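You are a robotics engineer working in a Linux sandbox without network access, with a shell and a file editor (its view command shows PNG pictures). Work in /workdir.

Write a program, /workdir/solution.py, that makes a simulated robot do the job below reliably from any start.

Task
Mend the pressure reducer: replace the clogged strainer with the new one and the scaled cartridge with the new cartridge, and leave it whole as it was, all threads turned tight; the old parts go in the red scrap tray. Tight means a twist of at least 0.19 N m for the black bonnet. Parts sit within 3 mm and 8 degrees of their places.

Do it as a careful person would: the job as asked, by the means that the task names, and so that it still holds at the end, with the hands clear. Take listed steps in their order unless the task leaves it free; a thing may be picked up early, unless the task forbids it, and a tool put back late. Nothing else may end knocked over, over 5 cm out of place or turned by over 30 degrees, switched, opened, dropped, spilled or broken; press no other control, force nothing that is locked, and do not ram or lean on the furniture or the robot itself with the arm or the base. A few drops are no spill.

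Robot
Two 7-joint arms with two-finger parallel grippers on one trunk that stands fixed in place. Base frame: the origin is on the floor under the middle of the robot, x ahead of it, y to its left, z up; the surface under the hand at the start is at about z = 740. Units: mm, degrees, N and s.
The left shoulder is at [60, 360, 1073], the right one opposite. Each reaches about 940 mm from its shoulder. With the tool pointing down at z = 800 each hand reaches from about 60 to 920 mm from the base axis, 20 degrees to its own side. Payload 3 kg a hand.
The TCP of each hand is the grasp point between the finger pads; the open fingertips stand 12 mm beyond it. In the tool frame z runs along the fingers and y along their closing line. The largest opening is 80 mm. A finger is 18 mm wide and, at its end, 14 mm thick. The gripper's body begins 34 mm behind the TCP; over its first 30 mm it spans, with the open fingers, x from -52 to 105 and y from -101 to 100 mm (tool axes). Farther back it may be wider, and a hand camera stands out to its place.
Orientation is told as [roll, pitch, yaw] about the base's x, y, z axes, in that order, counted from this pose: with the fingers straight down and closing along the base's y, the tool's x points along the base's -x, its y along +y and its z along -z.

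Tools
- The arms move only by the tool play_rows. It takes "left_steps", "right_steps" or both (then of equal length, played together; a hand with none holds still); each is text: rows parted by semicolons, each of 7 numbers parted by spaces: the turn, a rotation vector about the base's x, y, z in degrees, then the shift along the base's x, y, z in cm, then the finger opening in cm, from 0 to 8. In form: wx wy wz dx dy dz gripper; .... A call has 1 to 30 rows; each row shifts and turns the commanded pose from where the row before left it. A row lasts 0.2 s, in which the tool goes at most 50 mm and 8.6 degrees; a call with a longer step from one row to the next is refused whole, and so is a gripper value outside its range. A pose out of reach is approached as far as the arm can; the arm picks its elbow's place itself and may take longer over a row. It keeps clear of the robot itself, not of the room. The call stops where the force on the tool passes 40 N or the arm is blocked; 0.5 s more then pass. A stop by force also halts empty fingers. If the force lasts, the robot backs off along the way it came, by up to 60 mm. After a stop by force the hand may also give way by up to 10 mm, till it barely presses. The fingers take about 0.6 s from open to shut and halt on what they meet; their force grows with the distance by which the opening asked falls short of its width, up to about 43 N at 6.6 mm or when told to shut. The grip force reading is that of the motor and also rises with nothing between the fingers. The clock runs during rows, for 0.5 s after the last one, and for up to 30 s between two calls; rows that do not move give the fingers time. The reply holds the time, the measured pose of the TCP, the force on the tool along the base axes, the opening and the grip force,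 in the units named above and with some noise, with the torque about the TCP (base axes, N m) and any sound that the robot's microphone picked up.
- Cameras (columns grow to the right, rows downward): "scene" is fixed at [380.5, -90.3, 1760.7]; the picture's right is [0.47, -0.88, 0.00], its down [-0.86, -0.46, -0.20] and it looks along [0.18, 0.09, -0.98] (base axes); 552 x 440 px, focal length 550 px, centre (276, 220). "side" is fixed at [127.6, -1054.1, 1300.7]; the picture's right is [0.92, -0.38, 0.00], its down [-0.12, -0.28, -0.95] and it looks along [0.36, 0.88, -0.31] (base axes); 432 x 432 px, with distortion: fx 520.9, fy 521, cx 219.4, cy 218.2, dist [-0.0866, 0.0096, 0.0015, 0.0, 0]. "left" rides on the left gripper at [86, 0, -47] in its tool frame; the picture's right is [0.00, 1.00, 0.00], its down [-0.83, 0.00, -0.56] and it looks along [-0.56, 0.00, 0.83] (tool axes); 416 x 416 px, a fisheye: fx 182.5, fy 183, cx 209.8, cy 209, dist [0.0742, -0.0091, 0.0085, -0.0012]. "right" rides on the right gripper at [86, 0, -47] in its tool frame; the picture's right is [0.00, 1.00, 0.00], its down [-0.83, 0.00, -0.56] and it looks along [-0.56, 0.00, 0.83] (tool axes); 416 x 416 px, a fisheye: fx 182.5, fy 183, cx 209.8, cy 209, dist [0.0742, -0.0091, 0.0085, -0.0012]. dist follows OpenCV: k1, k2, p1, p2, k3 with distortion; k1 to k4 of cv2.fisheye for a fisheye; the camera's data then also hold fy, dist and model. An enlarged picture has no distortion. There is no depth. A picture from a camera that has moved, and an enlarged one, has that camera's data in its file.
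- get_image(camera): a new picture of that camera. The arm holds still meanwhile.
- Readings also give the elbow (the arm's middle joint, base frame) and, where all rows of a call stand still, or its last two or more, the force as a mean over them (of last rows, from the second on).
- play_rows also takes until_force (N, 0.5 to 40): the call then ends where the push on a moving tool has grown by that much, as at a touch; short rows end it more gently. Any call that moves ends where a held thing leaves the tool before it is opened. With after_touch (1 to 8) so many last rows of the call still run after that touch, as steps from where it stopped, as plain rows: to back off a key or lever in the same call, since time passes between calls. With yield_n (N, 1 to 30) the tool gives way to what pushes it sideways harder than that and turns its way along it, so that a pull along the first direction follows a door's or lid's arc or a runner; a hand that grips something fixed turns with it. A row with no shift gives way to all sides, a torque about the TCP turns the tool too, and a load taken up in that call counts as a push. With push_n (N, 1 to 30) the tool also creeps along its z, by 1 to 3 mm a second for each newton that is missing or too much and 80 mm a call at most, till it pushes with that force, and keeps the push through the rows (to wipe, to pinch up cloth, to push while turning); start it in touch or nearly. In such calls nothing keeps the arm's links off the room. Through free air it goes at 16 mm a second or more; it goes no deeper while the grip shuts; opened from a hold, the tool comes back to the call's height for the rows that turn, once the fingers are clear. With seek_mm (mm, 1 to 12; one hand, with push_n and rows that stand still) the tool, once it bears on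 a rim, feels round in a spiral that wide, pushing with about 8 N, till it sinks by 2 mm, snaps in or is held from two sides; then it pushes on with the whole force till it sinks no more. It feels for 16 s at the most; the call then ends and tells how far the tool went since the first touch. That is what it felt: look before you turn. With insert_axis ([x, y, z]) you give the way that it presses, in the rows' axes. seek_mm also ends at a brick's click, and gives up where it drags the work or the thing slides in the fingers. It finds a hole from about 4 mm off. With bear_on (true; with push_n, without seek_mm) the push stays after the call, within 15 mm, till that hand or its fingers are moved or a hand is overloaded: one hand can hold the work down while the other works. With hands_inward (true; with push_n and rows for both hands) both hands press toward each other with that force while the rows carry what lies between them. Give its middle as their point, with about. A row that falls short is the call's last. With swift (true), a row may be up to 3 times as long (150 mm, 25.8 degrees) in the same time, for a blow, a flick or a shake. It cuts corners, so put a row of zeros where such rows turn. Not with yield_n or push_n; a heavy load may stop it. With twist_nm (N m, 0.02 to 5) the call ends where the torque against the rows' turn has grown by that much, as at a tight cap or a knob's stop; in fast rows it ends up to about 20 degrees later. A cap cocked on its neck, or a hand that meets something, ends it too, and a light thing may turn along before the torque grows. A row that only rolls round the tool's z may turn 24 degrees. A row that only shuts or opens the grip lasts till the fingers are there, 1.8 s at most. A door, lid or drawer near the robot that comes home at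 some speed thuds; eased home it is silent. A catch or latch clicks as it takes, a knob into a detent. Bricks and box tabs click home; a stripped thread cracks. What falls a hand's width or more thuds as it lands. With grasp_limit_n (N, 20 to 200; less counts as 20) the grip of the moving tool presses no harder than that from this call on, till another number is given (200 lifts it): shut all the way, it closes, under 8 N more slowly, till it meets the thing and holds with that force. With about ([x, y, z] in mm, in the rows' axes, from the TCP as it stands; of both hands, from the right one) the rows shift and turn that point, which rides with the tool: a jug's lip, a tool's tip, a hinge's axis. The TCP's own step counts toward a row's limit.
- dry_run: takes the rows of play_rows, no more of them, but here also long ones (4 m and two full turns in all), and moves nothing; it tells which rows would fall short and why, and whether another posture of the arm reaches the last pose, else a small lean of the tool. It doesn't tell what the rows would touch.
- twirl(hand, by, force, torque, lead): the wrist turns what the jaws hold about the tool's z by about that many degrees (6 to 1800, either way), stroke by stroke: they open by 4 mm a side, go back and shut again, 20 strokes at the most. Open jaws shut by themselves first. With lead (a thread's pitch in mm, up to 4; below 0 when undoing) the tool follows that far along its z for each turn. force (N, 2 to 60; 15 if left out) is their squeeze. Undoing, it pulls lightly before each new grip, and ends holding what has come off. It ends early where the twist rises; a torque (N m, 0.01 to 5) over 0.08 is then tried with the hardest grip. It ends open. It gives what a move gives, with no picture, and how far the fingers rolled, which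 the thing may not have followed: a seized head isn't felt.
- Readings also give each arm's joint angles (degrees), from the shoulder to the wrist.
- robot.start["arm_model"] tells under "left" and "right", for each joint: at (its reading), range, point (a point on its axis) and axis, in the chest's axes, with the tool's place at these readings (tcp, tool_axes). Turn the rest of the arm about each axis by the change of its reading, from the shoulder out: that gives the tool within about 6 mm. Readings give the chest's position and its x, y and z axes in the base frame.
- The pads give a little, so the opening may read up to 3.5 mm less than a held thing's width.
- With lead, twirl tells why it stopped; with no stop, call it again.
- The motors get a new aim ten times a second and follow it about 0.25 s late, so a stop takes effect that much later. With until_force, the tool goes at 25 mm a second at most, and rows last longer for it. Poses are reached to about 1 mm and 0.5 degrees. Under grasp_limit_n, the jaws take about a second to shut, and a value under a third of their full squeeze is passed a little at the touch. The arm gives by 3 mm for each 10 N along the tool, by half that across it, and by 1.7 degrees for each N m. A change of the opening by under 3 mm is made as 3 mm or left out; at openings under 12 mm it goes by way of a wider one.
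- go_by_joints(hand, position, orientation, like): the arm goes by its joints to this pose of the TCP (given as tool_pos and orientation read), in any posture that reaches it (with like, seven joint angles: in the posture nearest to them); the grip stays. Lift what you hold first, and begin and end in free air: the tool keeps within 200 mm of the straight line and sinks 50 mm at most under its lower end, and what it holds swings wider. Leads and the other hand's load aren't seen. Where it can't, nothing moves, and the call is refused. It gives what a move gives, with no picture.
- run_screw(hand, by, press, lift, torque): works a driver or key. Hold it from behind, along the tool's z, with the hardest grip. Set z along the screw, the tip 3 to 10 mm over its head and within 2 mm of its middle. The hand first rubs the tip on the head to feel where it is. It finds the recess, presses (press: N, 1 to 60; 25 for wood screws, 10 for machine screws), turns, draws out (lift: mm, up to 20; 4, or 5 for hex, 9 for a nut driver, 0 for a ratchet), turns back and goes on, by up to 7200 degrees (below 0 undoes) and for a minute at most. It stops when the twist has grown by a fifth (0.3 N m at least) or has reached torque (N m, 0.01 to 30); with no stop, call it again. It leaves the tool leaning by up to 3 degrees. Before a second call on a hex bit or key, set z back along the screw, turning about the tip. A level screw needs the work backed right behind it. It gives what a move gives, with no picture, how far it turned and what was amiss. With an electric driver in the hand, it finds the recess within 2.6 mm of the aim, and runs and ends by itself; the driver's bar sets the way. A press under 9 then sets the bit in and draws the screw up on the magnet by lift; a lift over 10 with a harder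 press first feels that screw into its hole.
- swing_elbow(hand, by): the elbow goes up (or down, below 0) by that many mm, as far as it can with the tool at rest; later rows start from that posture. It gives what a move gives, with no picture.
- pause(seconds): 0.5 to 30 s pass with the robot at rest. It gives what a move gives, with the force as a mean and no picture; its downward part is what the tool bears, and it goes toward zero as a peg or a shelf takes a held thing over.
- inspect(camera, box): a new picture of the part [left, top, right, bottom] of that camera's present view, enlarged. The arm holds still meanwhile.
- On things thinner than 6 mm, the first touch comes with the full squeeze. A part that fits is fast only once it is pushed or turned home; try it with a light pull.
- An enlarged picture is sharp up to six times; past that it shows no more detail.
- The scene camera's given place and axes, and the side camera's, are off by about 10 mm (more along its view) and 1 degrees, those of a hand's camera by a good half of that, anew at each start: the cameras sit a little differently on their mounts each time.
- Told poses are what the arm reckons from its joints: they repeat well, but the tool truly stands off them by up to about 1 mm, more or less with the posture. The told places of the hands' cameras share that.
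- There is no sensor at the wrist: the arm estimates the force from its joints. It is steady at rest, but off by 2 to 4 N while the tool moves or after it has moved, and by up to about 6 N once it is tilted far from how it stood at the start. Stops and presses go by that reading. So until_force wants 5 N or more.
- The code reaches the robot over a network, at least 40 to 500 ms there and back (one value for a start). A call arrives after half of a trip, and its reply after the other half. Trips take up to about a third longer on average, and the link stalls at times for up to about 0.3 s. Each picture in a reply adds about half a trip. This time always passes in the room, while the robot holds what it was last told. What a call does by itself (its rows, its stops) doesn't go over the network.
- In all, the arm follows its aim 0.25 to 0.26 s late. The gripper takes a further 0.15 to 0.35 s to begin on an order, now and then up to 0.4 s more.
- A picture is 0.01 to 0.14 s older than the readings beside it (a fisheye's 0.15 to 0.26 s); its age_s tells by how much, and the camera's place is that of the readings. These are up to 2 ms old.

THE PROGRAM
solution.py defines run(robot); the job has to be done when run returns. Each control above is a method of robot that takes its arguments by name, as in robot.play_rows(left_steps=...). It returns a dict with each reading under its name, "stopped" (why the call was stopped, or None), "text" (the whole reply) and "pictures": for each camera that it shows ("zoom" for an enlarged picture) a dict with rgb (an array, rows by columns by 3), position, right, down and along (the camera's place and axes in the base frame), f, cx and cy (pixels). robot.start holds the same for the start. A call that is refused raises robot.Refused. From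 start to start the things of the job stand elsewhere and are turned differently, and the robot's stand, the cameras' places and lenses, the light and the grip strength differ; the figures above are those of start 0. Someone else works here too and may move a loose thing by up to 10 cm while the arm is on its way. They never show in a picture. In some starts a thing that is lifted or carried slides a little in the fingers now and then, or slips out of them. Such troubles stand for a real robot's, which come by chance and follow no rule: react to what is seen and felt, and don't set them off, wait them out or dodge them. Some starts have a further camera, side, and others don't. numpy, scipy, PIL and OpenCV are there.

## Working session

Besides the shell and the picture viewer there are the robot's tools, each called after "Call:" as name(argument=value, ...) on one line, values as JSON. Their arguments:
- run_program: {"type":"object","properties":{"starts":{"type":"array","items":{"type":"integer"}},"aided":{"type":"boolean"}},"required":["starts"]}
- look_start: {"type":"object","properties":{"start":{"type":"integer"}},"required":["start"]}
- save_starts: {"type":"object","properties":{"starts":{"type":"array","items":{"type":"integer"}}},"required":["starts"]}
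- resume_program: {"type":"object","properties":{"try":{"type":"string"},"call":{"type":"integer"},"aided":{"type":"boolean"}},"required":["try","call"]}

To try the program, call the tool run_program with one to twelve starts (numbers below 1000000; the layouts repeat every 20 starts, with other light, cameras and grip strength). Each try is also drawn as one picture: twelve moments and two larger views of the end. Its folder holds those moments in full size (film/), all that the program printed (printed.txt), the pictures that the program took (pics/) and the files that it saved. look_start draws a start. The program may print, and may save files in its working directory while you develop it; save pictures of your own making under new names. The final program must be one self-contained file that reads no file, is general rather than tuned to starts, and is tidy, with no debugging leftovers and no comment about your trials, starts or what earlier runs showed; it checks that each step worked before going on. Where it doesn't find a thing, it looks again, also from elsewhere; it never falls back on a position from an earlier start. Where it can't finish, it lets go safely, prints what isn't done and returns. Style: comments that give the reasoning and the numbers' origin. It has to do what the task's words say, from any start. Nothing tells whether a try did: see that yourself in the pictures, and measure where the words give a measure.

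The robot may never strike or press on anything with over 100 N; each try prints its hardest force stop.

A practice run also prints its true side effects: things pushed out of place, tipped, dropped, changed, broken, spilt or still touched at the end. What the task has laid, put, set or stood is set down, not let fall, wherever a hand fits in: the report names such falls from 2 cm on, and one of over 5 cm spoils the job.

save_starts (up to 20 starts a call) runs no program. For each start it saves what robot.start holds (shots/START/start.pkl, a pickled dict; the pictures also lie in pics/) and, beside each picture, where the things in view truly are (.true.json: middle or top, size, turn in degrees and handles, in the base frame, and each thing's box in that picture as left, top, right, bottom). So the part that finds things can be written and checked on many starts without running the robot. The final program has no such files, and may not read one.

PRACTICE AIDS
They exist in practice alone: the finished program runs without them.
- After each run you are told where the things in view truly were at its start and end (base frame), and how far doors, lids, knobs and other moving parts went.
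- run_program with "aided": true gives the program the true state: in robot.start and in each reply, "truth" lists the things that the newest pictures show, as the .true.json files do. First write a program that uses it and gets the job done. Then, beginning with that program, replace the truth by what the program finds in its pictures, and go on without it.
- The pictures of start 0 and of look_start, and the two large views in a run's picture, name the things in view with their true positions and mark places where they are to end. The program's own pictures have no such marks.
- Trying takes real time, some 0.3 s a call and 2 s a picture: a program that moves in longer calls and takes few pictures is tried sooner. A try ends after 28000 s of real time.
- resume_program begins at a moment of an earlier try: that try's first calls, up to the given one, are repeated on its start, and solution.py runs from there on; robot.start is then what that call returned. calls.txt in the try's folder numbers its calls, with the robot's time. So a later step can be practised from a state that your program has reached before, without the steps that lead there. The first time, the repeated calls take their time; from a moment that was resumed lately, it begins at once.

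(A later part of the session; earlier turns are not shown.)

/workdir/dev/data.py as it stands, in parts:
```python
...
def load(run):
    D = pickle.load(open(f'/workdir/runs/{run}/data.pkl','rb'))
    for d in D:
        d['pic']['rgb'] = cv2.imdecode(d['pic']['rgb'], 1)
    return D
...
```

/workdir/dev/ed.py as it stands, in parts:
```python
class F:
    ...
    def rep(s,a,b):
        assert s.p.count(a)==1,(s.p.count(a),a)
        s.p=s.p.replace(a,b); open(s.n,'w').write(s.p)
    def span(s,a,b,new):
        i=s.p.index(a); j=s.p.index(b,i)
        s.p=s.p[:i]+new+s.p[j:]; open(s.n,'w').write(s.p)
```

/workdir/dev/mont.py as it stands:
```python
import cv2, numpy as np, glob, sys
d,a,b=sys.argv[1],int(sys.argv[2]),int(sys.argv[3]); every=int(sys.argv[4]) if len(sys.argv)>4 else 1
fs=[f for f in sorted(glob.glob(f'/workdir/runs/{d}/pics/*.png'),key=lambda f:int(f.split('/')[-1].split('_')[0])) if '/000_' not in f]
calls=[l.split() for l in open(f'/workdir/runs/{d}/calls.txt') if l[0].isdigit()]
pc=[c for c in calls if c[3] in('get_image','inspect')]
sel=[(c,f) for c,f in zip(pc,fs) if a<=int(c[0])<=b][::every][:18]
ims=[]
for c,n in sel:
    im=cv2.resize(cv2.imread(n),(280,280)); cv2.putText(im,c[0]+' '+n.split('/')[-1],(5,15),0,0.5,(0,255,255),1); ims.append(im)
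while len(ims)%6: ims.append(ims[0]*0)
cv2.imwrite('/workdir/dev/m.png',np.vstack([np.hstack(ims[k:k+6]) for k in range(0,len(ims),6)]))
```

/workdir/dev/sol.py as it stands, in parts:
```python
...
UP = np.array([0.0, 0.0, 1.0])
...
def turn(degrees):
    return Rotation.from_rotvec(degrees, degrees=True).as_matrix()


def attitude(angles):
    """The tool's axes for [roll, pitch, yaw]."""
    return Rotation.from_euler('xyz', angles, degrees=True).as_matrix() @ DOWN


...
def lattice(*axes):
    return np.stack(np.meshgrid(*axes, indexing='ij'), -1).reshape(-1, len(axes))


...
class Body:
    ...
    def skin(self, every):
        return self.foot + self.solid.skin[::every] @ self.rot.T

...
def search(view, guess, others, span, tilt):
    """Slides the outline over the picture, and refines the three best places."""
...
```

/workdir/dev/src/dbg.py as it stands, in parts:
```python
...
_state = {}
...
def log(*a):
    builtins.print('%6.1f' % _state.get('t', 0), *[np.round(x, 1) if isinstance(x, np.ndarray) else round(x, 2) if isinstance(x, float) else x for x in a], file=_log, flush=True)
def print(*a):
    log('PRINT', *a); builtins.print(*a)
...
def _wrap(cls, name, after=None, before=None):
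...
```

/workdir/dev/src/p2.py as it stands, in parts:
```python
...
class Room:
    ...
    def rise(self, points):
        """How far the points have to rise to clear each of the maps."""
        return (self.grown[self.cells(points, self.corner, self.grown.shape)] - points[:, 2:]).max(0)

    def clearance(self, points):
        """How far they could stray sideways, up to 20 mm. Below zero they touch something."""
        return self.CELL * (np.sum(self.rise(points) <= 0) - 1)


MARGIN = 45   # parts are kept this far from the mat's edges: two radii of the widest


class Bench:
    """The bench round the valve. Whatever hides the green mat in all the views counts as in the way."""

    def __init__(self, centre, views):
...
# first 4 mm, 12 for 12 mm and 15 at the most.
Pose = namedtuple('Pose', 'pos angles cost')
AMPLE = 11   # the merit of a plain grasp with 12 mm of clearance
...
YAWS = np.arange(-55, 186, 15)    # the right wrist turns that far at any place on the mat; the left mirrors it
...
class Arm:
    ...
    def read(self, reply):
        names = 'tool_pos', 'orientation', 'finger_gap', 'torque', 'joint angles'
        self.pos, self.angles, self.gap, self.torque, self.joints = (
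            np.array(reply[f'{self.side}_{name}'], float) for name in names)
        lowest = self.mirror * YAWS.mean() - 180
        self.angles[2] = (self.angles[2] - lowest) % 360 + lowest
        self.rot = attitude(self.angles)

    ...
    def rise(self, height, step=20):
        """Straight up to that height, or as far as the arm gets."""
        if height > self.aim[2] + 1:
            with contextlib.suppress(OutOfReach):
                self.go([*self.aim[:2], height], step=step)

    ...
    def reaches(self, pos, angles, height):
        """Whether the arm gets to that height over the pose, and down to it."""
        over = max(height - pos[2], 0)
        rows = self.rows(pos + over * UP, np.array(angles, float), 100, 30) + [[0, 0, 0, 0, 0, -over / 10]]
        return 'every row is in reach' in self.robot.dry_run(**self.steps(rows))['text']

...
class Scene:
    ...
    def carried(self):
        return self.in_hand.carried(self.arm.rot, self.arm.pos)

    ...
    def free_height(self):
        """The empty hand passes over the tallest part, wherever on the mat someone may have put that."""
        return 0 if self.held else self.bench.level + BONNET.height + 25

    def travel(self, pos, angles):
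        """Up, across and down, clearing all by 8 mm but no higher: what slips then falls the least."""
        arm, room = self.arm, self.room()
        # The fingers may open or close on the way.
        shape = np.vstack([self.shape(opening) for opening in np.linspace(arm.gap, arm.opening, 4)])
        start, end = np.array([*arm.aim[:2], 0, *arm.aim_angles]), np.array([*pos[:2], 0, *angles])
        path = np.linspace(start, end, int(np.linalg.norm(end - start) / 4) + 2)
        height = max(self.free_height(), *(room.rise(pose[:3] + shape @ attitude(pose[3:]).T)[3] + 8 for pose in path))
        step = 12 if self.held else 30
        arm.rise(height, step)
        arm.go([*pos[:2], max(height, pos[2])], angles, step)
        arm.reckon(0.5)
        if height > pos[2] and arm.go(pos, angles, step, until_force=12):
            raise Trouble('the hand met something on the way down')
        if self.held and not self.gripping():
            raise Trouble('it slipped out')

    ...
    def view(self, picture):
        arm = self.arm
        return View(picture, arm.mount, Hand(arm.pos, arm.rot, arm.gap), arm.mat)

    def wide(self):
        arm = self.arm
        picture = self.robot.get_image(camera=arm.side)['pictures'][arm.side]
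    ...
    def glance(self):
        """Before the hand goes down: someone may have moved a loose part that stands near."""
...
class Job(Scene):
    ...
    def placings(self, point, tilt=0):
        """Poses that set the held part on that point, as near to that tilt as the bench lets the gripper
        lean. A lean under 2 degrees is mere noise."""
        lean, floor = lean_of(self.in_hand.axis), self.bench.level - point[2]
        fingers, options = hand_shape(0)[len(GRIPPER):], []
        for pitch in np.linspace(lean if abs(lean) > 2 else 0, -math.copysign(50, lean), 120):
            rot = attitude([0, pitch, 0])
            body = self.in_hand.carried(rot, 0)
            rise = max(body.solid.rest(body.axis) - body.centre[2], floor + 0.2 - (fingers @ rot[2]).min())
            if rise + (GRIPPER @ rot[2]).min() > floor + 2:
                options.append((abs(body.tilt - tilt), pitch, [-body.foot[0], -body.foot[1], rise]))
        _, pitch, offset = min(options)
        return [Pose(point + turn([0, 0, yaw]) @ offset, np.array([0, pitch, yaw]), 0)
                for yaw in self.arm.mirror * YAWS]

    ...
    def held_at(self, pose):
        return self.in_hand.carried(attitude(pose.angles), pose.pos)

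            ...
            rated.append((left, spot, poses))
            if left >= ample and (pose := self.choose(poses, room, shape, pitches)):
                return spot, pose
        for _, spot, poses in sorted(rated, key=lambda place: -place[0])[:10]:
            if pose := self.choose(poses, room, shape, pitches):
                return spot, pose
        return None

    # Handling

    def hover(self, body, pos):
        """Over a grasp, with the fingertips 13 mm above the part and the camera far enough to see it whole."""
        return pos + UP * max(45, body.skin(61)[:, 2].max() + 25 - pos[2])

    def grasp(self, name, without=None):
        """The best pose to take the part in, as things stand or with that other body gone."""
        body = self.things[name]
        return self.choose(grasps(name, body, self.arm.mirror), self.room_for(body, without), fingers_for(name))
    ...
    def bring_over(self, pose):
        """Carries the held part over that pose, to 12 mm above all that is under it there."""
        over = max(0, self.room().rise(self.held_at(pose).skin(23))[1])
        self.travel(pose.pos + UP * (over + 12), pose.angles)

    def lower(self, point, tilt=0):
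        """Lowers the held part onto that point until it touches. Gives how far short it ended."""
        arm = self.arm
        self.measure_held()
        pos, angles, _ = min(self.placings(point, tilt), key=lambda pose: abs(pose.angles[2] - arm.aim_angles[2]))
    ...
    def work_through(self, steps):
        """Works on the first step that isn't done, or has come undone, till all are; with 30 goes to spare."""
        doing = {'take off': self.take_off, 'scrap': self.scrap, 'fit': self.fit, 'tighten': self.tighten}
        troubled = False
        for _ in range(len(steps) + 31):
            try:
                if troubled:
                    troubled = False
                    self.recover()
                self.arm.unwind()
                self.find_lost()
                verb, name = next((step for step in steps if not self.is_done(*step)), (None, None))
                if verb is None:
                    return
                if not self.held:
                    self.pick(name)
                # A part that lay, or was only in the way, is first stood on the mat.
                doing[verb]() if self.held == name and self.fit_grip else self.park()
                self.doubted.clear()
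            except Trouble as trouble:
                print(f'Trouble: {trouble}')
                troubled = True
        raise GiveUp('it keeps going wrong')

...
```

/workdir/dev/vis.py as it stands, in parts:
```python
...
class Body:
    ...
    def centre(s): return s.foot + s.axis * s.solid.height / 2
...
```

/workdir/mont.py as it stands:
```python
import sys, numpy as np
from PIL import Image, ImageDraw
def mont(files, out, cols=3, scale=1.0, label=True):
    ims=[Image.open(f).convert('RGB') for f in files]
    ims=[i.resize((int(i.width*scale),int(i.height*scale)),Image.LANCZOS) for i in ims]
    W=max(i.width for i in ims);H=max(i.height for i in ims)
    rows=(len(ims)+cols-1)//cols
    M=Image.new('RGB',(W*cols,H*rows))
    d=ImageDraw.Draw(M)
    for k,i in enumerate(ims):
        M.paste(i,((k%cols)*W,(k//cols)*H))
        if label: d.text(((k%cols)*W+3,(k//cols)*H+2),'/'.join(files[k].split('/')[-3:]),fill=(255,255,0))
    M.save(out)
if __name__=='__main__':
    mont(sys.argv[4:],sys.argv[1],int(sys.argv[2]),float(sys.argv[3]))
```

```bash
cd /workdir && awk '$1>=280 && $1<=303' runs/049_start3006/calls.txt | cut -c1-200; python dev/mont.py 049_start3006 285 345; python - <<'E'
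import glob,json
fs=sorted(glob.glob('/workdir/runs/049_start3006/pics/*.json'),key=lambda f:int(f.split('/')[-1].split('_')[0]))
fs=[f for f in fs if '/000_' not in f]
calls=[l.split() for l in open('/workdir/runs/049_start3006/calls.txt') if l[0].isdigit()]
pc=[c for c in calls if c[3] in('get_image','inspect')]
for c,f in zip(pc,fs):
    if 280<=int(c[0])<=312:
        j=json.load(open(f)); print(c[0],f[-14:],j.get('position'))
E
```

```text
280 513.2 s inspect
281 517.1 s dry_run
282 518.3 s play_rows
283 521.7 s play_rows
284 522.0 s inspect
285 526.2 s dry_run
286 531.9 s play_rows
287 534.4 s play_rows
288 534.7 s inspect
289 537.8 s dry_run
290 539.8 s play_rows
291 540.1 s inspect
292 543.6 s dry_run
293 545.0 s play_rows
294 548.2 s play_rows
295 548.5 s inspect
296 551.0 s dry_run
297 554.4 s play_rows
298 554.7 s inspect
299 557.9 s dry_run
300 563.5 s play_rows
301 565.1 s play_rows
302 565.4 s get_image
303 566.8 s inspect
280 /324_zoom.json [715.3, -94.2, 932.1]
284 /328_zoom.json [801.1, -8.0, 952.1]
288 /332_zoom.json [661.0, -167.6, 913.8]
291 /336_zoom.json [604.9, -207.3, 864.5]
295 /340_zoom.json [746.5, -253.1, 993.5]
298 /343_zoom.json [832.8, -166.8, 1014.5]
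302 347_right.json [482.3, -11.2, 975.9]
303 /348_zoom.json [482.3, -11.3, 976.0]
304 /350_zoom.json [482.3, -11.3, 975.9]
305 /351_zoom.json [482.3, -11.3, 975.9]
306 /352_zoom.json [482.3, -11.3, 975.9]
307 /353_zoom.json [482.3, -11.3, 975.9]
310 356_right.json [585.7, 15.0, 1086.2]
311 /357_zoom.json [585.7, 14.9, 1086.2]
312 /358_zoom.json [585.7, 14.9, 1086.2]
```

View /workdir/dev/m.png

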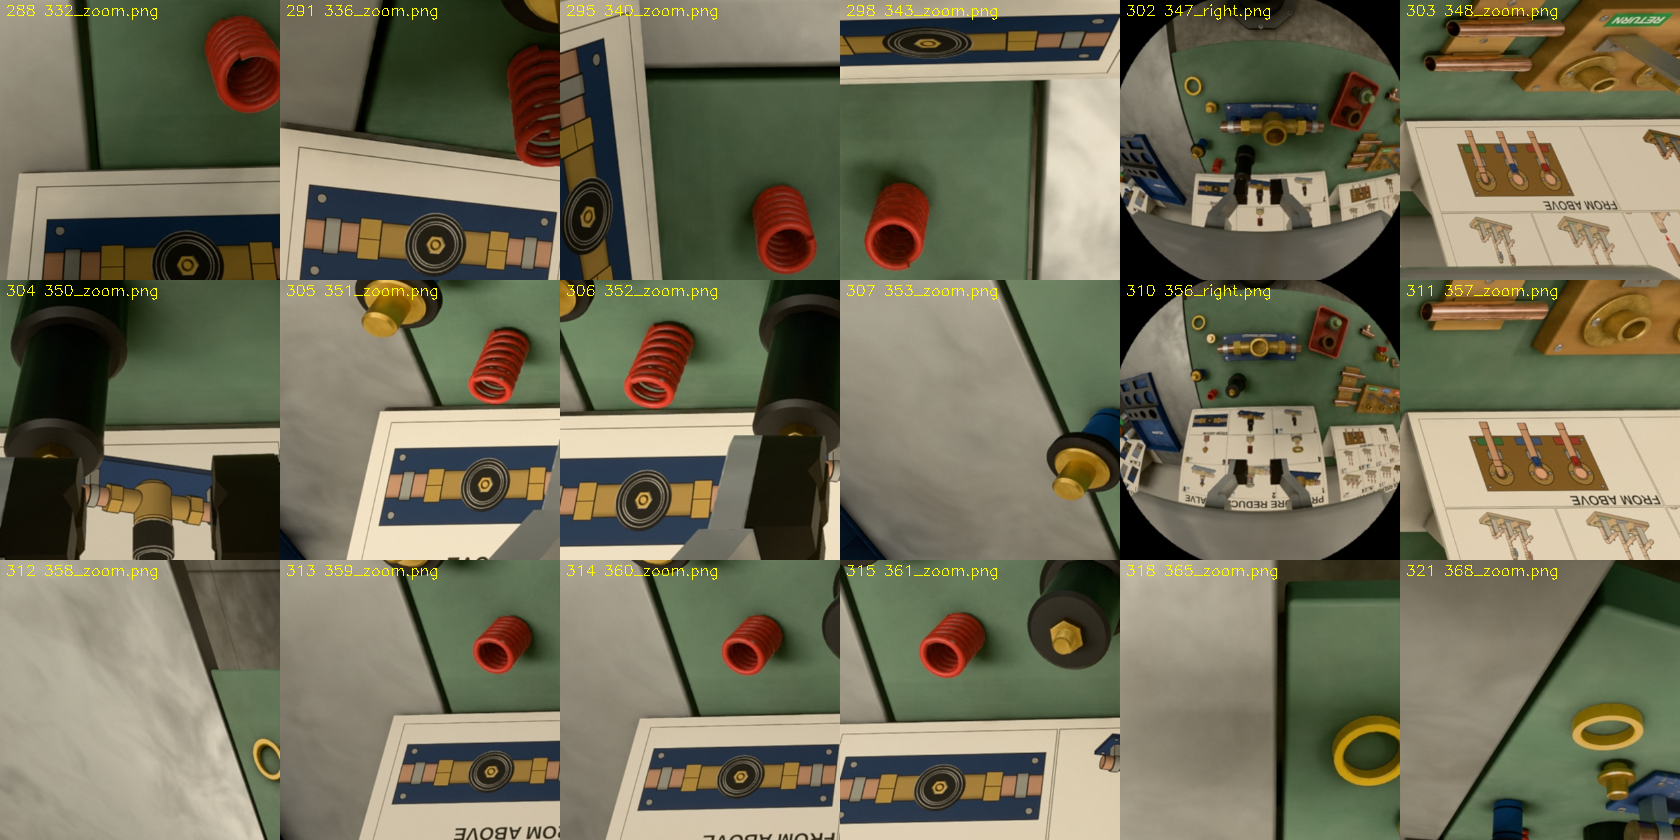

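```bash
cd /workdir && awk '$1>=225 && $1<=275' runs/049_start3006/calls.txt | cut -c1-200 | tr '\n' ';'; python dev/mont.py 049_start3006 235 275; python - <<'E'
import glob,json
fs=sorted(glob.glob('/workdir/runs/049_start3006/pics/*.json'),key=lambda f:int(f.split('/')[-1].split('_')[0]))
fs=[f for f in fs if '/000_' not in f]
calls=[l.split() for l in open('/workdir/runs/049_start3006/calls.txt') if l[0].isdigit()]
pc=[c for c in calls if c[3] in('get_image','inspect')]
for c,f in zip(pc,fs):
    if 230<=int(c[0])<=280:
        j=json.load(open(f)); print(c[0],f[-14:],j.get('position'))
E
```

```text
225 414.7 s get_image;226 415.3 s get_image;227 416.7 s play_rows;228 418.4 s play_rows;229 418.7 s inspect;230 420.6 s play_rows;231 422.7 s play_rows;232 423.1 s inspect;233 424.7 s play_rows;234 426.0 s play_rows;235 427.6 s play_rows;236 427.9 s inspect;237 428.5 s dry_run;238 430.0 s play_rows;239 432.8 s play_rows;240 435.3 s play_rows;241 435.6 s get_image;242 436.0 s inspect;243 439.1 s pause;244 440.5 s play_rows;245 442.3 s play_rows;246 442.6 s get_image;247 443.5 s inspect;248 447.2 s dry_run;249 448.4 s play_rows;250 450.3 s play_rows;251 450.6 s inspect;252 454.3 s dry_run;253 456.2 s play_rows;254 458.7 s play_rows;255 459.0 s get_image;256 459.4 s inspect;257 461.0 s play_rows;258 464.4 s play_rows;259 466.4 s play_rows;260 466.7 s dry_run;261 469.1 s play_rows;262 471.1 s play_rows;263 473.9 s pause;264 475.3 s play_rows;265 477.1 s play_rows;266 477.4 s get_image;267 479.2 s inspect;268 483.2 s inspect;269 486.3 s inspect;270 490.4 s inspect;271 494.1 s inspect;272 498.5 s dry_run;273 500.9 s play_rows;274 501.2 s inspect;275 504.9 s dry_run;232 /272_zoom.json [475.7, 181.4, 833.6]
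236 /276_zoom.json [475.6, 181.0, 878.8]
241 282_right.json [372.5, -51.1, 875.8]
242 /283_zoom.json [372.5, -51.2, 875.8]
246 287_right.json [373.3, -51.2, 905.9]
247 /288_zoom.json [373.2, -51.2, 905.8]
251 /292_zoom.json [469.2, -111.6, 913.0]
255 297_right.json [372.0, -51.2, 875.5]
256 /298_zoom.json [372.0, -51.1, 875.6]
266 308_right.json [442.3, -18.5, 945.0]
267 /309_zoom.json [442.3, -18.5, 945.0]
268 /310_zoom.json [442.3, -18.5, 945.0]
269 /312_zoom.json [442.3, -18.5, 945.0]
270 /313_zoom.json [442.3, -18.5, 945.0]
271 /314_zoom.json [442.3, -18.5, 945.0]
274 /317_zoom.json [629.5, -8.7, 912.9]
277 /320_zoom.json [585.2, -78.9, 869.4]
280 /324_zoom.json [715.3, -94.2, 932.1]
```

View /workdir/dev/m.png

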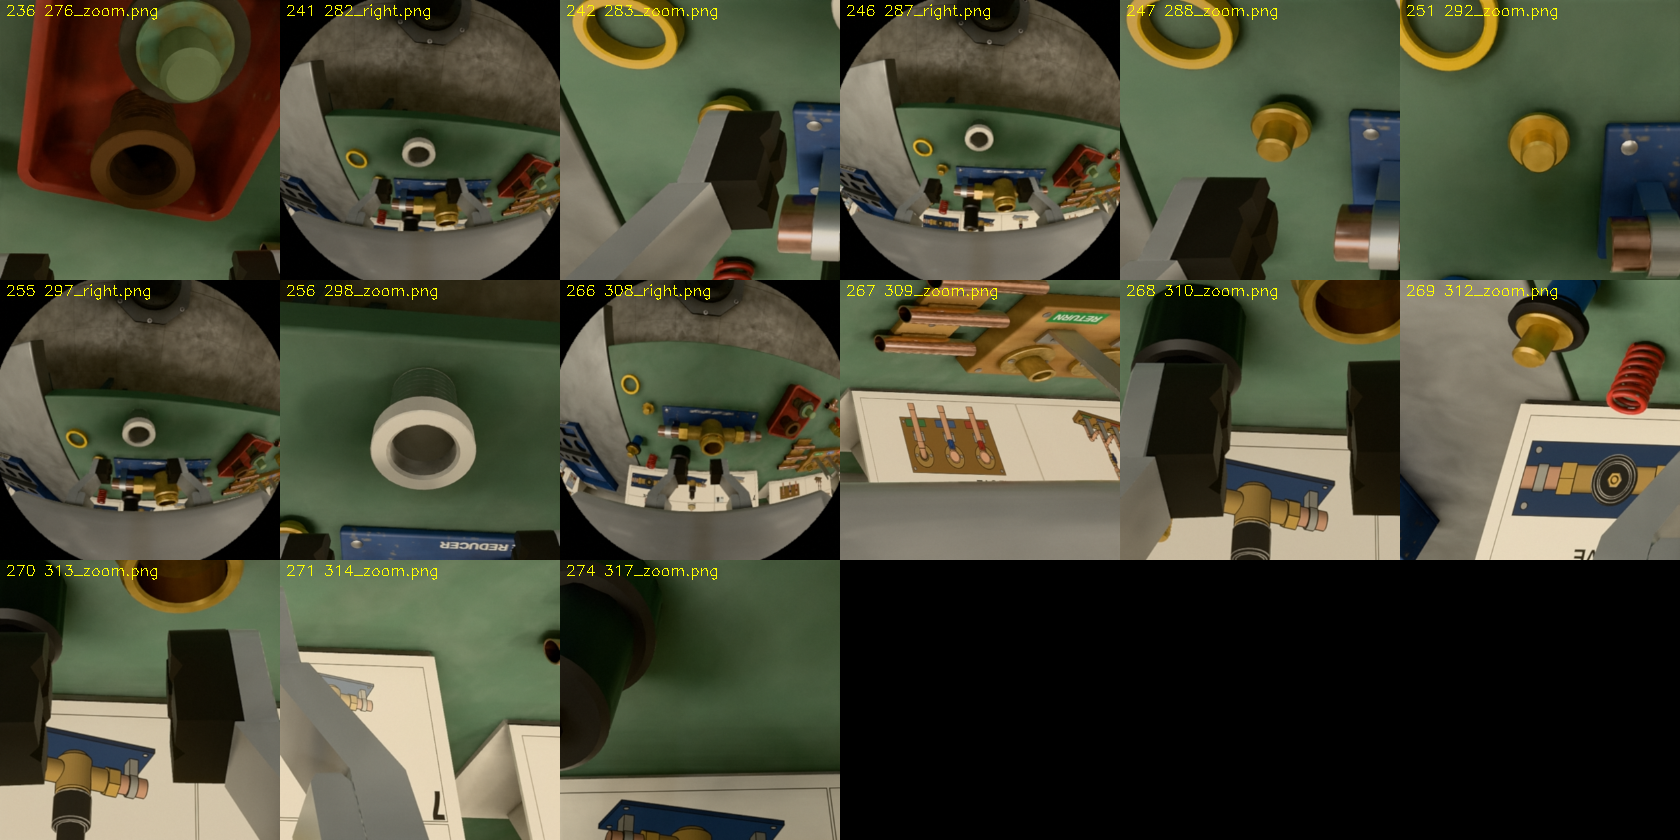

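```bash
cd /workdir && for r in 031 034 036 038 042 049; do for d in runs/${r}_*; do t=$(grep -h "Trouble" $d/printed.txt | sed 's/Trouble: //; s/stopped in row [0-9]* (right hand): //' | sort | uniq -c | tr -s ' ' | tr '\n' ';'); [ -n "$t" ] && echo "$d $t"; done; done | cut -c1-260; cat dev/src/x3.py; cat dev/src/dbg.py
```

```text
runs/031_start202  1 the new cartridge may have been moved;
runs/031_start203  1 the hand met something on the way down;
runs/031_start204  3 the held thing left the tool;
runs/031_start209  1 the new cartridge may have been moved;
runs/031_start213  1 the held thing left the tool;
runs/031_start214  1 the new cartridge may have been moved;
runs/034_start230  1 the new strainer may have been moved;
runs/034_start231  1 the fingers missed it;
runs/034_start235  1 the spring may have been moved;
runs/034_start237  2 the held thing left the tool;
runs/034_start238  1 the new cartridge may have been moved;
runs/036_start1240  1 the held thing left the tool; 1 the new strainer may have been moved;
runs/036_start1241  1 the spring plate may have been moved;
runs/036_start1245  2 the held thing left the tool; 1 the new cartridge may have been moved;
runs/038_start1252  1 the held thing left the tool; 1 the slip ring may have been moved;
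runs/038_start1255  1 the force on the tool passed its limit at 40 N (the readings are from after the stop);
runs/038_start1256  2 the held thing left the tool;
runs/042_start2360  2 the held thing left the tool;
runs/042_start2366  1 the held thing left the tool;
runs/042_start2369  1 it is not where it was; 1 the held thing left the tool;
runs/049_start3001  1 the held thing left the tool;
runs/049_start3006  1 the held thing left the tool; 1 the spring plate may have been moved;

# lets held parts fall now and then, behind the program's back, to practise the recovery
_Spy = Spy
class Spy(_Spy):
    def __init__(s, robot):
        _Spy.__init__(s, robot)
        s.rng = np.random.default_rng(int(abs(robot.start['right_tool_pos'][0]) * 10) + SEED); s.count = 0
    def __getattr__(s, k):
        f = _Spy.__getattr__(s, k)
        if k != 'play_rows': return f
        def call(**kw):
            job = _state['job']; key = job.arm.side + '_steps'
            rows = [r.split() for r in kw[key].split(';')] if key in kw else []
            if job.held and len(kw) == 1 and len(rows) > 5 and _state['tag'].split()[0] in ('park', 'fit', 'scrap') and s.count < MOST and s.rng.random() < RATE:
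                n = int(s.rng.integers(2, len(rows) - 1)); s.count += 1
                f(**{key: '; '.join(' '.join(r) for r in rows[:n])})
                f(**{key: '0 0 0 0 0 0 %.2f' % min(8, job.width / 10 + 1.6)})
                r = dict(f(**{key: '0 0 0 0 0 0 %s' % rows[0][6]}))
                log('SLIP!', job.held, r[job.arm.side + '_tool_pos'])
                r['stopped'] = 'the held thing left the tool'
                return r
            return f(**kw)
        return call
SEED, RATE, MOST = 7, 0.12, 3


# ---- development only
import pickle, builtins, time, traceback
np.set_printoptions(suppress=True)
_log = open('log.txt', 'w')
_data = []
_truth = {}
_state = {}
TN = {'bonnet': 'black bonnet', 'spring': 'red valve spring', 'spring plate': 'brass spring plate', 'slip ring': 'yellow slip ring',
      'old cartridge': 'scaled cartridge', 'old strainer': 'clogged strainer', 'new strainer': 'new strainer', 'new cartridge': 'new cartridge'}
def log(*a):
    builtins.print('%6.1f' % _state.get('t', 0), *[np.round(x, 1) if isinstance(x, np.ndarray) else round(x, 2) if isinstance(x, float) else x for x in a], file=_log, flush=True)
def print(*a):
    log('PRINT', *a); builtins.print(*a)
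class Spy:
    def __init__(s, robot):
        s._r = robot; s.start = robot.start; s.Refused = robot.Refused; s.note(robot.start)
    def note(s, r):
        _state['t'] = r.get('time', _state.get('t', 0))
        for t in r.get('truth', []) or []: _truth[t['name']] = t
    def __getattr__(s, k):
        f = getattr(s._r, k)
        def call(**kw):
            r = f(**kw); s.note(r)
            if k in ('play_rows', 'pause'):
                extra = [e for e in r['text'].split('chest axes')[1].split('\n')[1:] if 'stops so far' not in e]
                sd = _state['job'].arm.side
                if extra: log('     >>', r[sd + '_tool_pos'], r[sd + '_orientation'], r[sd + '_finger_gap'], r[sd + '_wrist_force'], [e[:110] for e in extra])
            if k == 'dry_run' and 'every row' not in r['text']: log('     dry', r['text'][:120])
            return r
        return call
def _wrap(cls, name, after=None, before=None):
    f = getattr(cls, name)
    def g(self, *a, **k):
        if before: before(self, *a, **k)
        t0 = time.process_time()
        r = f(self, *a, **k)
        _state['cpu'] = time.process_time() - t0
        if after: after(self, r, *a, **k)
        return r
    setattr(cls, name, g)
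def _keep(job, view, pic):
    p = dict(pic); p['rgb'] = cv2.imencode('.png', p['rgb'])[1]
    a = job.arm
    _data.append(dict(tag=_state.get('tag', ''), t=_state.get('t'), pic=p, pos=a.pos.copy(), rot=a.rot.copy(), gap=float(a.gap), truth=dict(_truth), mount=a.mount.copy(), mat=a.mat, side=a.side,
                      things={n: (b.foot, b.axis) for n, b in job.things.items()}, held=job.held, carried=(job.carried().foot, job.carried().axis) if job.held else None, fits=[]))
    view.index = len(_data) - 1
_wrap(Scene, 'view', _keep)
_fit = fit
def fit(view, guess, others, span, tilt=0.01):
    b, sc = _fit(view, guess, others, span, tilt)
    if not hasattr(view, 'index'): return b, sc
    n = [k for k, p in PARTS.items() if p.solid is guess.solid] or ['valve']
    t = _truth.get(TN.get(n[0]))
    if _state.get('quiet'): return b, sc
    return _note(view, guess, b, sc, 'fit')
_identify = identify
def identify(view, guess, others):
    _state['quiet'] = True
    try: b, sc = _identify(view, guess, others)
    finally: _state['quiet'] = False
    return _note(view, guess, b, sc, 'idn')
def _note(view, guess, b, sc, what):
    n = [k for k, p in PARTS.items() if p.solid is guess.solid] or ['valve']
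    t = _truth.get(TN.get(n[0]))
    log('    %s #%d' % (what, view.index), n[0], 'sc', float(sc), 'foot', b.foot, 'tilt', round(b.tilt, 1), *(('hd', round(math.degrees(math.atan2(b.axis[1], b.axis[0])))) if b.tilt > 12 else ()), 'shift', b.centre - guess.centre,
        *(('err', b.centre - t['centre'], t['tilt']) if t else ()))
    _data[view.index]['fits'].append((n[0], guess.foot, guess.axis, b.foot, b.axis, sc))
    return b, sc
for _n in ('pick', 'find', 'park', 'scrap', 'fit', 'feel_bench', 'tighten', 'unscrew', 'release', 'recover', 'lower', 'find_tray', 'confirm', 'recheck', 'shove'):
    def _b(job, *a, _n=_n):
        _state['tag'] = '%s %s' % ('find' if _n == 'confirm' else _n, a[0] if a and isinstance(a[0], str) else job.held); log(_state['tag'].upper() if _n in ('pick', 'find', 'recover') else '  confirm' if _n == 'confirm' else '  ' + _state['tag'], job.arm.side[0], job.arm.pos, job.arm.angles, float(job.arm.gap))
    _wrap(Job, _n, before=_b)
_wrap(Job, 'parking_place', lambda job, r, tilt, shape, p: log('  spot', 'tilt', round(tilt), *((r[0] - job.bench.centre, r[1].angles) if r else ('NONE',)), 'then', p, 'cpu', _state['cpu']))
_wrap(Job, 'find', lambda job, r, n, reg: log('  found', r, 'cpu', _state['cpu']))
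_wrap(Job, 'find_tray', lambda job, r: log('  tray', job.bench.tray.centre, float(job.bench.tray.heading % 180), *((_truth['scrap']['top'], (_truth['scrap']['yaw'] + 90) % 180) if 'scrap' in _truth else ())))
_wrap(Job, 'survey', lambda job, r: log('SURVEY', job.bench.centre, 'mount', np.round(job.right.mount, 2).tolist(), np.round(job.left.mount, 2).tolist(), 'pipes', job.bench.pipe_heading))
_wrap(Job, 'lower', lambda job, r, *a: log('  short by', float(r)))
_wrap(Job, 'choose', lambda job, r, poses, room, shape, *a: r and log('    chose', r.pos, r.angles, 'cost', float(r.cost), 'clear', room.clearance(r.pos + shape @ attitude(r.angles).T)))
_wrap(Job, 'plan_pick', lambda job, r, n: r[0] != n and log('  PLAN', r[0]))
_wrap(Arm, 'unwind', before=lambda arm: abs(arm.joints[4]) > 90 and log('  UNWIND', arm.joints))
_wrap(Arm, 'go', lambda arm, r, *a, **k: log('      twist', float(arm.torque[2])) if k.get('swing') == 3 else None)
_mend = Job.mend
def mend(self):
    try: _mend(self)
    except (GiveUp, Trouble): raise
    except Exception: log(traceback.format_exc()); raise
Job.mend = mend
_run = run
_Job = Job
def Job(robot):
    _state['job'] = _Job(robot); return _state['job']
def run(robot):
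    try:
        _run(Spy(robot))
    except Exception:
        log(traceback.format_exc()); builtins.print(traceback.format_exc()[-600:])
    finally:
        j = _state['job']
        pickle.dump(_data, open('data.pkl', 'wb'))
        if j.bench: pickle.dump(dict(centre=j.bench.centre, bare=j.bench.mat & ~j.bench.clutter, heights=j.bench.room(j.things.values()).grown[..., 0]), open('bench.pkl', 'wb'))
        for n, t in TN.items():
            if t in _truth: log('END', n, _truth[t]['centre'], _truth[t]['tilt'])
```

```bash
cd /workdir && for f in $(grep -l "may have been moved\|not where it was" runs/0[2-4]*/log.txt); do python - "$f" <<'E'
import sys,re,numpy as np
L=open(sys.argv[1]).read().split('\n')
for i,l in enumerate(L):
    m=re.search(r'Trouble: the ([a-z ]+) may have been moved|Trouble: it is not where',l)
    if m:
        name=m[1] or [re.search(r'PICK ([A-Z ]+) [rl] ',x)[1].lower() for x in L[:i] if ' PICK ' in x][-1]
        pat=r'(?:fit|idn) #\d+ '+name+r' sc ([\d.-]+) foot \[(.*?)\]'
        before=[k for k in (re.search(pat,x) for x in L[:i]) if k and float(k[1])>0.42]
        j=next((j for j in range(i,len(L)) if 'found True' in L[j]),None)
        after=re.search(pat,L[j-1]) if j else None
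        ctx=[x for x in L[:i] if re.search(r' (PICK|park|scrap|feel_bench) ',x)][-1][:40]
        if before and after:
            d=np.linalg.norm(np.array(before[-1][2].split(),float)-np.array(after[2].split(),float))
            print(sys.argv[1][5:-8],name,'moved',round(d),'|',ctx, '| target' if not m[1] else '')
E
done | head -60
```

```text
021_start0 new cartridge moved 2 |  391.1 PICK NEW STRAINER [458.8 173.2 83 
021_start10 new strainer moved 1 |  262.6   park spring plate [533.9  16.5  
021_start10 new strainer moved 0 |  332.1   park spring [534.9  16.2 869. ] 
021_start17 new cartridge moved 79 |  395.3 PICK NEW CARTRIDGE [535.2 -34.5 8 
021_start3 new strainer moved 72 |  225.9 PICK SLIP RING [ 615.2 -130.9  82 
023_start6 spring moved 42 |  347.6 PICK NEW STRAINER r [558.5 189.6  
024_start1 spring moved 79 |  685.5 PICK SPRING r [ 582.3 -162.6  829 | target
024_start1 spring moved 328 |  754.3 PICK SPRING r [ 518.3 -178.3  843 | target
024_start10 new strainer moved 1 |  226.0   park bonnet r [535.2  15.1 897. 
024_start10 spring moved 104 |  585.3 PICK NEW CARTRIDGE r [534.7  16.1 
024_start13 slip ring moved 82 |  459.6 PICK SLIP RING r [535.5 -84.9 890 
024_start9 spring moved 189 |  699.5 PICK SPRING r [550.7 -98.8 808.5] | target
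025_start1 spring moved 105 |  495.3 PICK SPRING r [487.2 -34.9 889.8] 
025_start2 new strainer moved 27 |  569.1 PICK NEW STRAINER r [488.9 148.3  | target
025_start6 slip ring moved 3 |  486.7 PICK SLIP RING r [586.7  16.4 926 | target
025_start6 slip ring moved 5 |  534.2 PICK SLIP RING r [582.4  14.2 920 | target
026_start3 new cartridge moved 19 |  271.8 PICK BONNET r [ 676.7 -103.1  867 
026_start3 spring plate moved 10 |  608.6 PICK SPRING PLATE l [640.5  54.4  | target
027_start3 new cartridge moved 33 |  225.4 PICK BONNET r [534.2 -34.5 976.8] 
027_start3 new cartridge moved 2 |  469.5 PICK SPRING PLATE r [616.8 -20.5  
029_start3 new cartridge moved 17 |  223.5 PICK BONNET r [534.1 -34.1 976.3] 
030_start108 spring moved 1 |  304.5   park slip ring r [534.5 -85.6 8 
030_start110 new cartridge moved 91 |  422.3 PICK NEW CARTRIDGE r [536.1  14.9 
030_start118 spring plate moved 1 |  493.0 PICK SPRING r [484.7  14.6 887.8] 
041_start1246 spring plate moved 1 |  464.4 PICK SLIP RING r [584.6  14.6 890 
041_start1251 new strainer moved 82 |  390.3 PICK NEW STRAINER r [507.5 115.   
046_start2369 bonnet moved 41 |  917.7 PICK BONNET r [374.4 -49.3 856.1] | target
047_start2367 spring plate moved 64 |  680.1 PICK SPRING r [549.9  16.6 803.7] 
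047_start2368 spring plate moved 1 |  759.1 PICK NEW CARTRIDGE r [596.7 -86.7 
048_start2373 spring plate moved 1 |  354.5   park slip ring r [535.  -83.9 8 
048_start2375 new cartridge moved 18 |  376.4 PICK BONNET r [589.8  91.1 890.4] 
048_start2376 new strainer moved 54 |  453.6 PICK NEW STRAINER r [465.1  42.   
048_start2379 new strainer moved 26 |  260.7 PICK SPRING PLATE r [485.1 -85.6  
```

```bash
cd /workdir && grep -n "^import\|^from\|^def lattice\|^def turn\|^def direction\|^BASE_\|^TRAY_\|^PIPES\|^VALVE" -A2 dev/src/p1.py | head -80; grep -l "tray has been moved" runs/*/printed.txt; cat dev/build.sh dev/ed.py; ls runs/048_start2373
```

```text
13:import contextlib
14:import functools
15:import heapq
16:import itertools
17:import math
18:from collections import namedtuple
19-
20:import cv2
21:import numpy as np
22:from scipy import ndimage, optimize
23:from scipy.spatial.transform import Rotation
24-
25-UP = np.array([0.0, 0.0, 1.0])
--
46:def turn(degrees):
47-    return Rotation.from_rotvec(degrees, degrees=True).as_matrix()
48-
--
61:def direction(tilt, heading):
62-    tilt, heading = math.radians(tilt), math.radians(heading)
63-    return np.array([math.sin(tilt) * math.cos(heading), math.sin(tilt) * math.sin(heading), math.cos(tilt)])
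--
70:def lattice(*axes):
71-    return np.stack(np.meshgrid(*axes, indexing='ij'), -1).reshape(-1, len(axes))
72-
--
290:VALVE = Solid([(0, 0, 'brass'), (22.8, 0, 'brass'), (23, 38, 'brass'), (21, 40, 'brass'), (19.5, 40, 'brass'),
291-               (19.5, 51, 'brass'), (18.5, 52, 'brass'), (16.2, 52, 'brass'), (15, 50.7, ''), (15, 36, ''),
292-               (0, 36, '')])
293:PIPES = Solid([(0, 0, ''), (11, 0, ''), (11, 39, ''), (18, 39, ''), (18, 55, ''), (14.5, 55, ''), (14.5, 139, ''),
294-               (18, 139, ''), (18, 155, ''), (11, 155, ''), (11, 194, ''), (0, 194, '')])
295:VALVE_FOOT, PIPES_HEIGHT = 22, 42
296:BASE_HALF, BASE_HEIGHT = np.array([92, 37]), 6            # the blue plate under the valve
297:TRAY_HALF, TRAY_HEIGHT, TRAY_FLOOR = np.array([57.5, 45]), 28, 4
298-THREAD_PITCH, THREAD_LENGTH = 2, 7
299-
runs/023_start8/printed.txt
runs/024_start11/printed.txt
runs/025_start14/printed.txt
#!/bin/sh
cd /workdir/dev/src
if [ "$1" = clean ]; then cat p1.py p2.py > /workdir/solution.py; else cat p1.py p2.py dbg.py $1 > /workdir/solution.py; fi
cat p1.py p2.py > /workdir/dev/sol.py
python -m py_compile /workdir/solution.py && python -m pyflakes /workdir/dev/sol.py 2>/dev/null
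class F:
    def __init__(s,n): s.n='/workdir/dev/src/'+n; s.p=open(s.n).read()
    def rep(s,a,b):
        assert s.p.count(a)==1,(s.p.count(a),a)
        s.p=s.p.replace(a,b); open(s.n,'w').write(s.p)
    def span(s,a,b,new):
        i=s.p.index(a); j=s.p.index(b,i)
        s.p=s.p[:i]+new+s.p[j:]; open(s.n,'w').write(s.p)
bench.pkl
calls.txt
data.pkl
film
film.png
log.txt
pics
printed.txt
solution.py
```

```bash
cd /workdir/dev && cp src/p2.py p2_v9.py && python - <<'E'
from ed import F
f=F('p2.py')
f.rep('''        return self.CELL * (np.sum(self.rise(points) <= 0) - 1)

''','''        return self.CELL * (np.sum(self.rise(points) <= 0) - 1)

    def headroom(self, shape, start, end):
        """The least height at which the shape clears all by 8 mm on the straight way between two poses."""
        start, end = (np.array([*pose.pos[:2], 0, *pose.angles]) for pose in (start, end))
        path = np.linspace(start, end, int(np.linalg.norm(end - start) / 4) + 2)
        return max(self.rise(pose[:3] + shape @ attitude(pose[3:]).T)[3] + 8 for pose in path)

''')
f.span('''        arm, room = self.arm, self.room()
        # The fingers may open or close on the way.''','''        step = 12 if self.held else 30''','''        arm = self.arm
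        # The fingers may open or close on the way.
        shape = np.vstack([self.shape(opening) for opening in np.linspace(arm.gap, arm.opening, 4)])
        height = max(self.free_height(), self.room().headroom(shape, Pose(arm.aim, arm.aim_angles), Pose(pos, angles)))
''')
f.rep("Pose = namedtuple('Pose', 'pos angles cost')","Pose = namedtuple('Pose', 'pos angles cost', defaults=[0])")
f.rep("np.array([0, pitch, yaw]), 0)\n                for yaw in self.arm.mirror * YAWS]","np.array([0, pitch, yaw])) for yaw in self.arm.mirror * YAWS]")
f.rep('''    # Handling
''','''    def route(self, goal):
        """The points, up to three, by way of which the held part gets to that pose at the least risk.

        What slips rolls the farther the higher it falls from, and is lost at the bench's front. So each
        mm of the way counts by the part's height, plus 10, over the square of its distance from there.
        """
        arm, bench, room, shape = self.arm, self.bench, self.room(), self.shape(self.arm.gap)
        floor = bench.level + arm.pos[2] - self.carried().skin(61)[:, 2].min() - 10
        # At these points the widest part clears the valve and the pipes' ends by 20 mm or more.
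        ring = bench.centre + lattice((-140, 0, 140), (-80, 80), [0]) @ turn([0, 0, bench.pipe_heading]).T
        stops = [Pose(arm.aim, arm.aim_angles), *(Pose(point, goal.angles) for point in ring), goal]
        height = functools.cache(lambda start, end: room.headroom(shape, stops[start], stops[end]))
        ways = []
        for by in (by for count in range(4) for by in itertools.permutations(range(1, len(ring) + 1), count)):
            legs = [[np.array([*stops[end].pos[:2], height(*leg)]) for end in leg]
                    for leg in itertools.pairwise((0, *by, -1))]
            risk = sum(math.dist(a, b) * (z - floor) / max(x - bench.edge, 20) ** 2
                       for a, b in itertools.pairwise((arm.aim, *itertools.chain(*legs), goal.pos))
                       for x, _, z in np.linspace(a, b, 9))
            ways.append((risk, [np.minimum(leg[1], after[0]) for leg, after in itertools.pairwise(legs)]))
        return next(points for _, points in sorted(ways, key=lambda way: way[0])
                    if all(arm.reaches(point, goal.angles, goal.pos[2]) for point in points))

    # Handling
''')
f.rep('''        over = max(0, self.room().rise(self.held_at(pose).skin(23))[1])
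        self.travel(pose.pos + UP * (over + 12), pose.angles)
''','''        over = max(0, self.room().rise(self.held_at(pose).skin(23))[1])
        goal = Pose(pose.pos + UP * (over + 12), pose.angles)
        for point in self.route(goal):
            self.travel(point, goal.angles)
            self.glance()
        self.travel(goal.pos, goal.angles)
''')
E
cat >> src/dbg.py <<'E'
_wrap(_Job, 'route', lambda job, r, goal: log('  route', job.held, job.arm.aim - job.bench.centre, *[p - job.bench.centre for p in r], goal.pos - job.bench.centre, 'yaw', job.arm.aim_angles[2], goal.angles[2], 'edge', job.bench.edge - job.bench.centre[0], 'cpu', _state['cpu']))
E
cd /workdir; dev/build.sh; awk 'length>120' dev/sol.py; grep -n "Pose(point + turn" -B3 -A3 dev/src/p2.py
```

```text
692-            if rise + (GRIPPER @ rot[2]).min() > floor + 2:
693-                options.append((abs(body.tilt - tilt), pitch, [-body.foot[0], -body.foot[1], rise]))
694-        _, pitch, offset = min(options)
695:        return [Pose(point + turn([0, 0, yaw]) @ offset, np.array([0, pitch, yaw])) for yaw in self.arm.mirror * YAWS]
696-
697-    def setting_shape(self):
698-        """The hand as it lets go, with its part; all 1 mm up, since the part is meant to touch."""
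```

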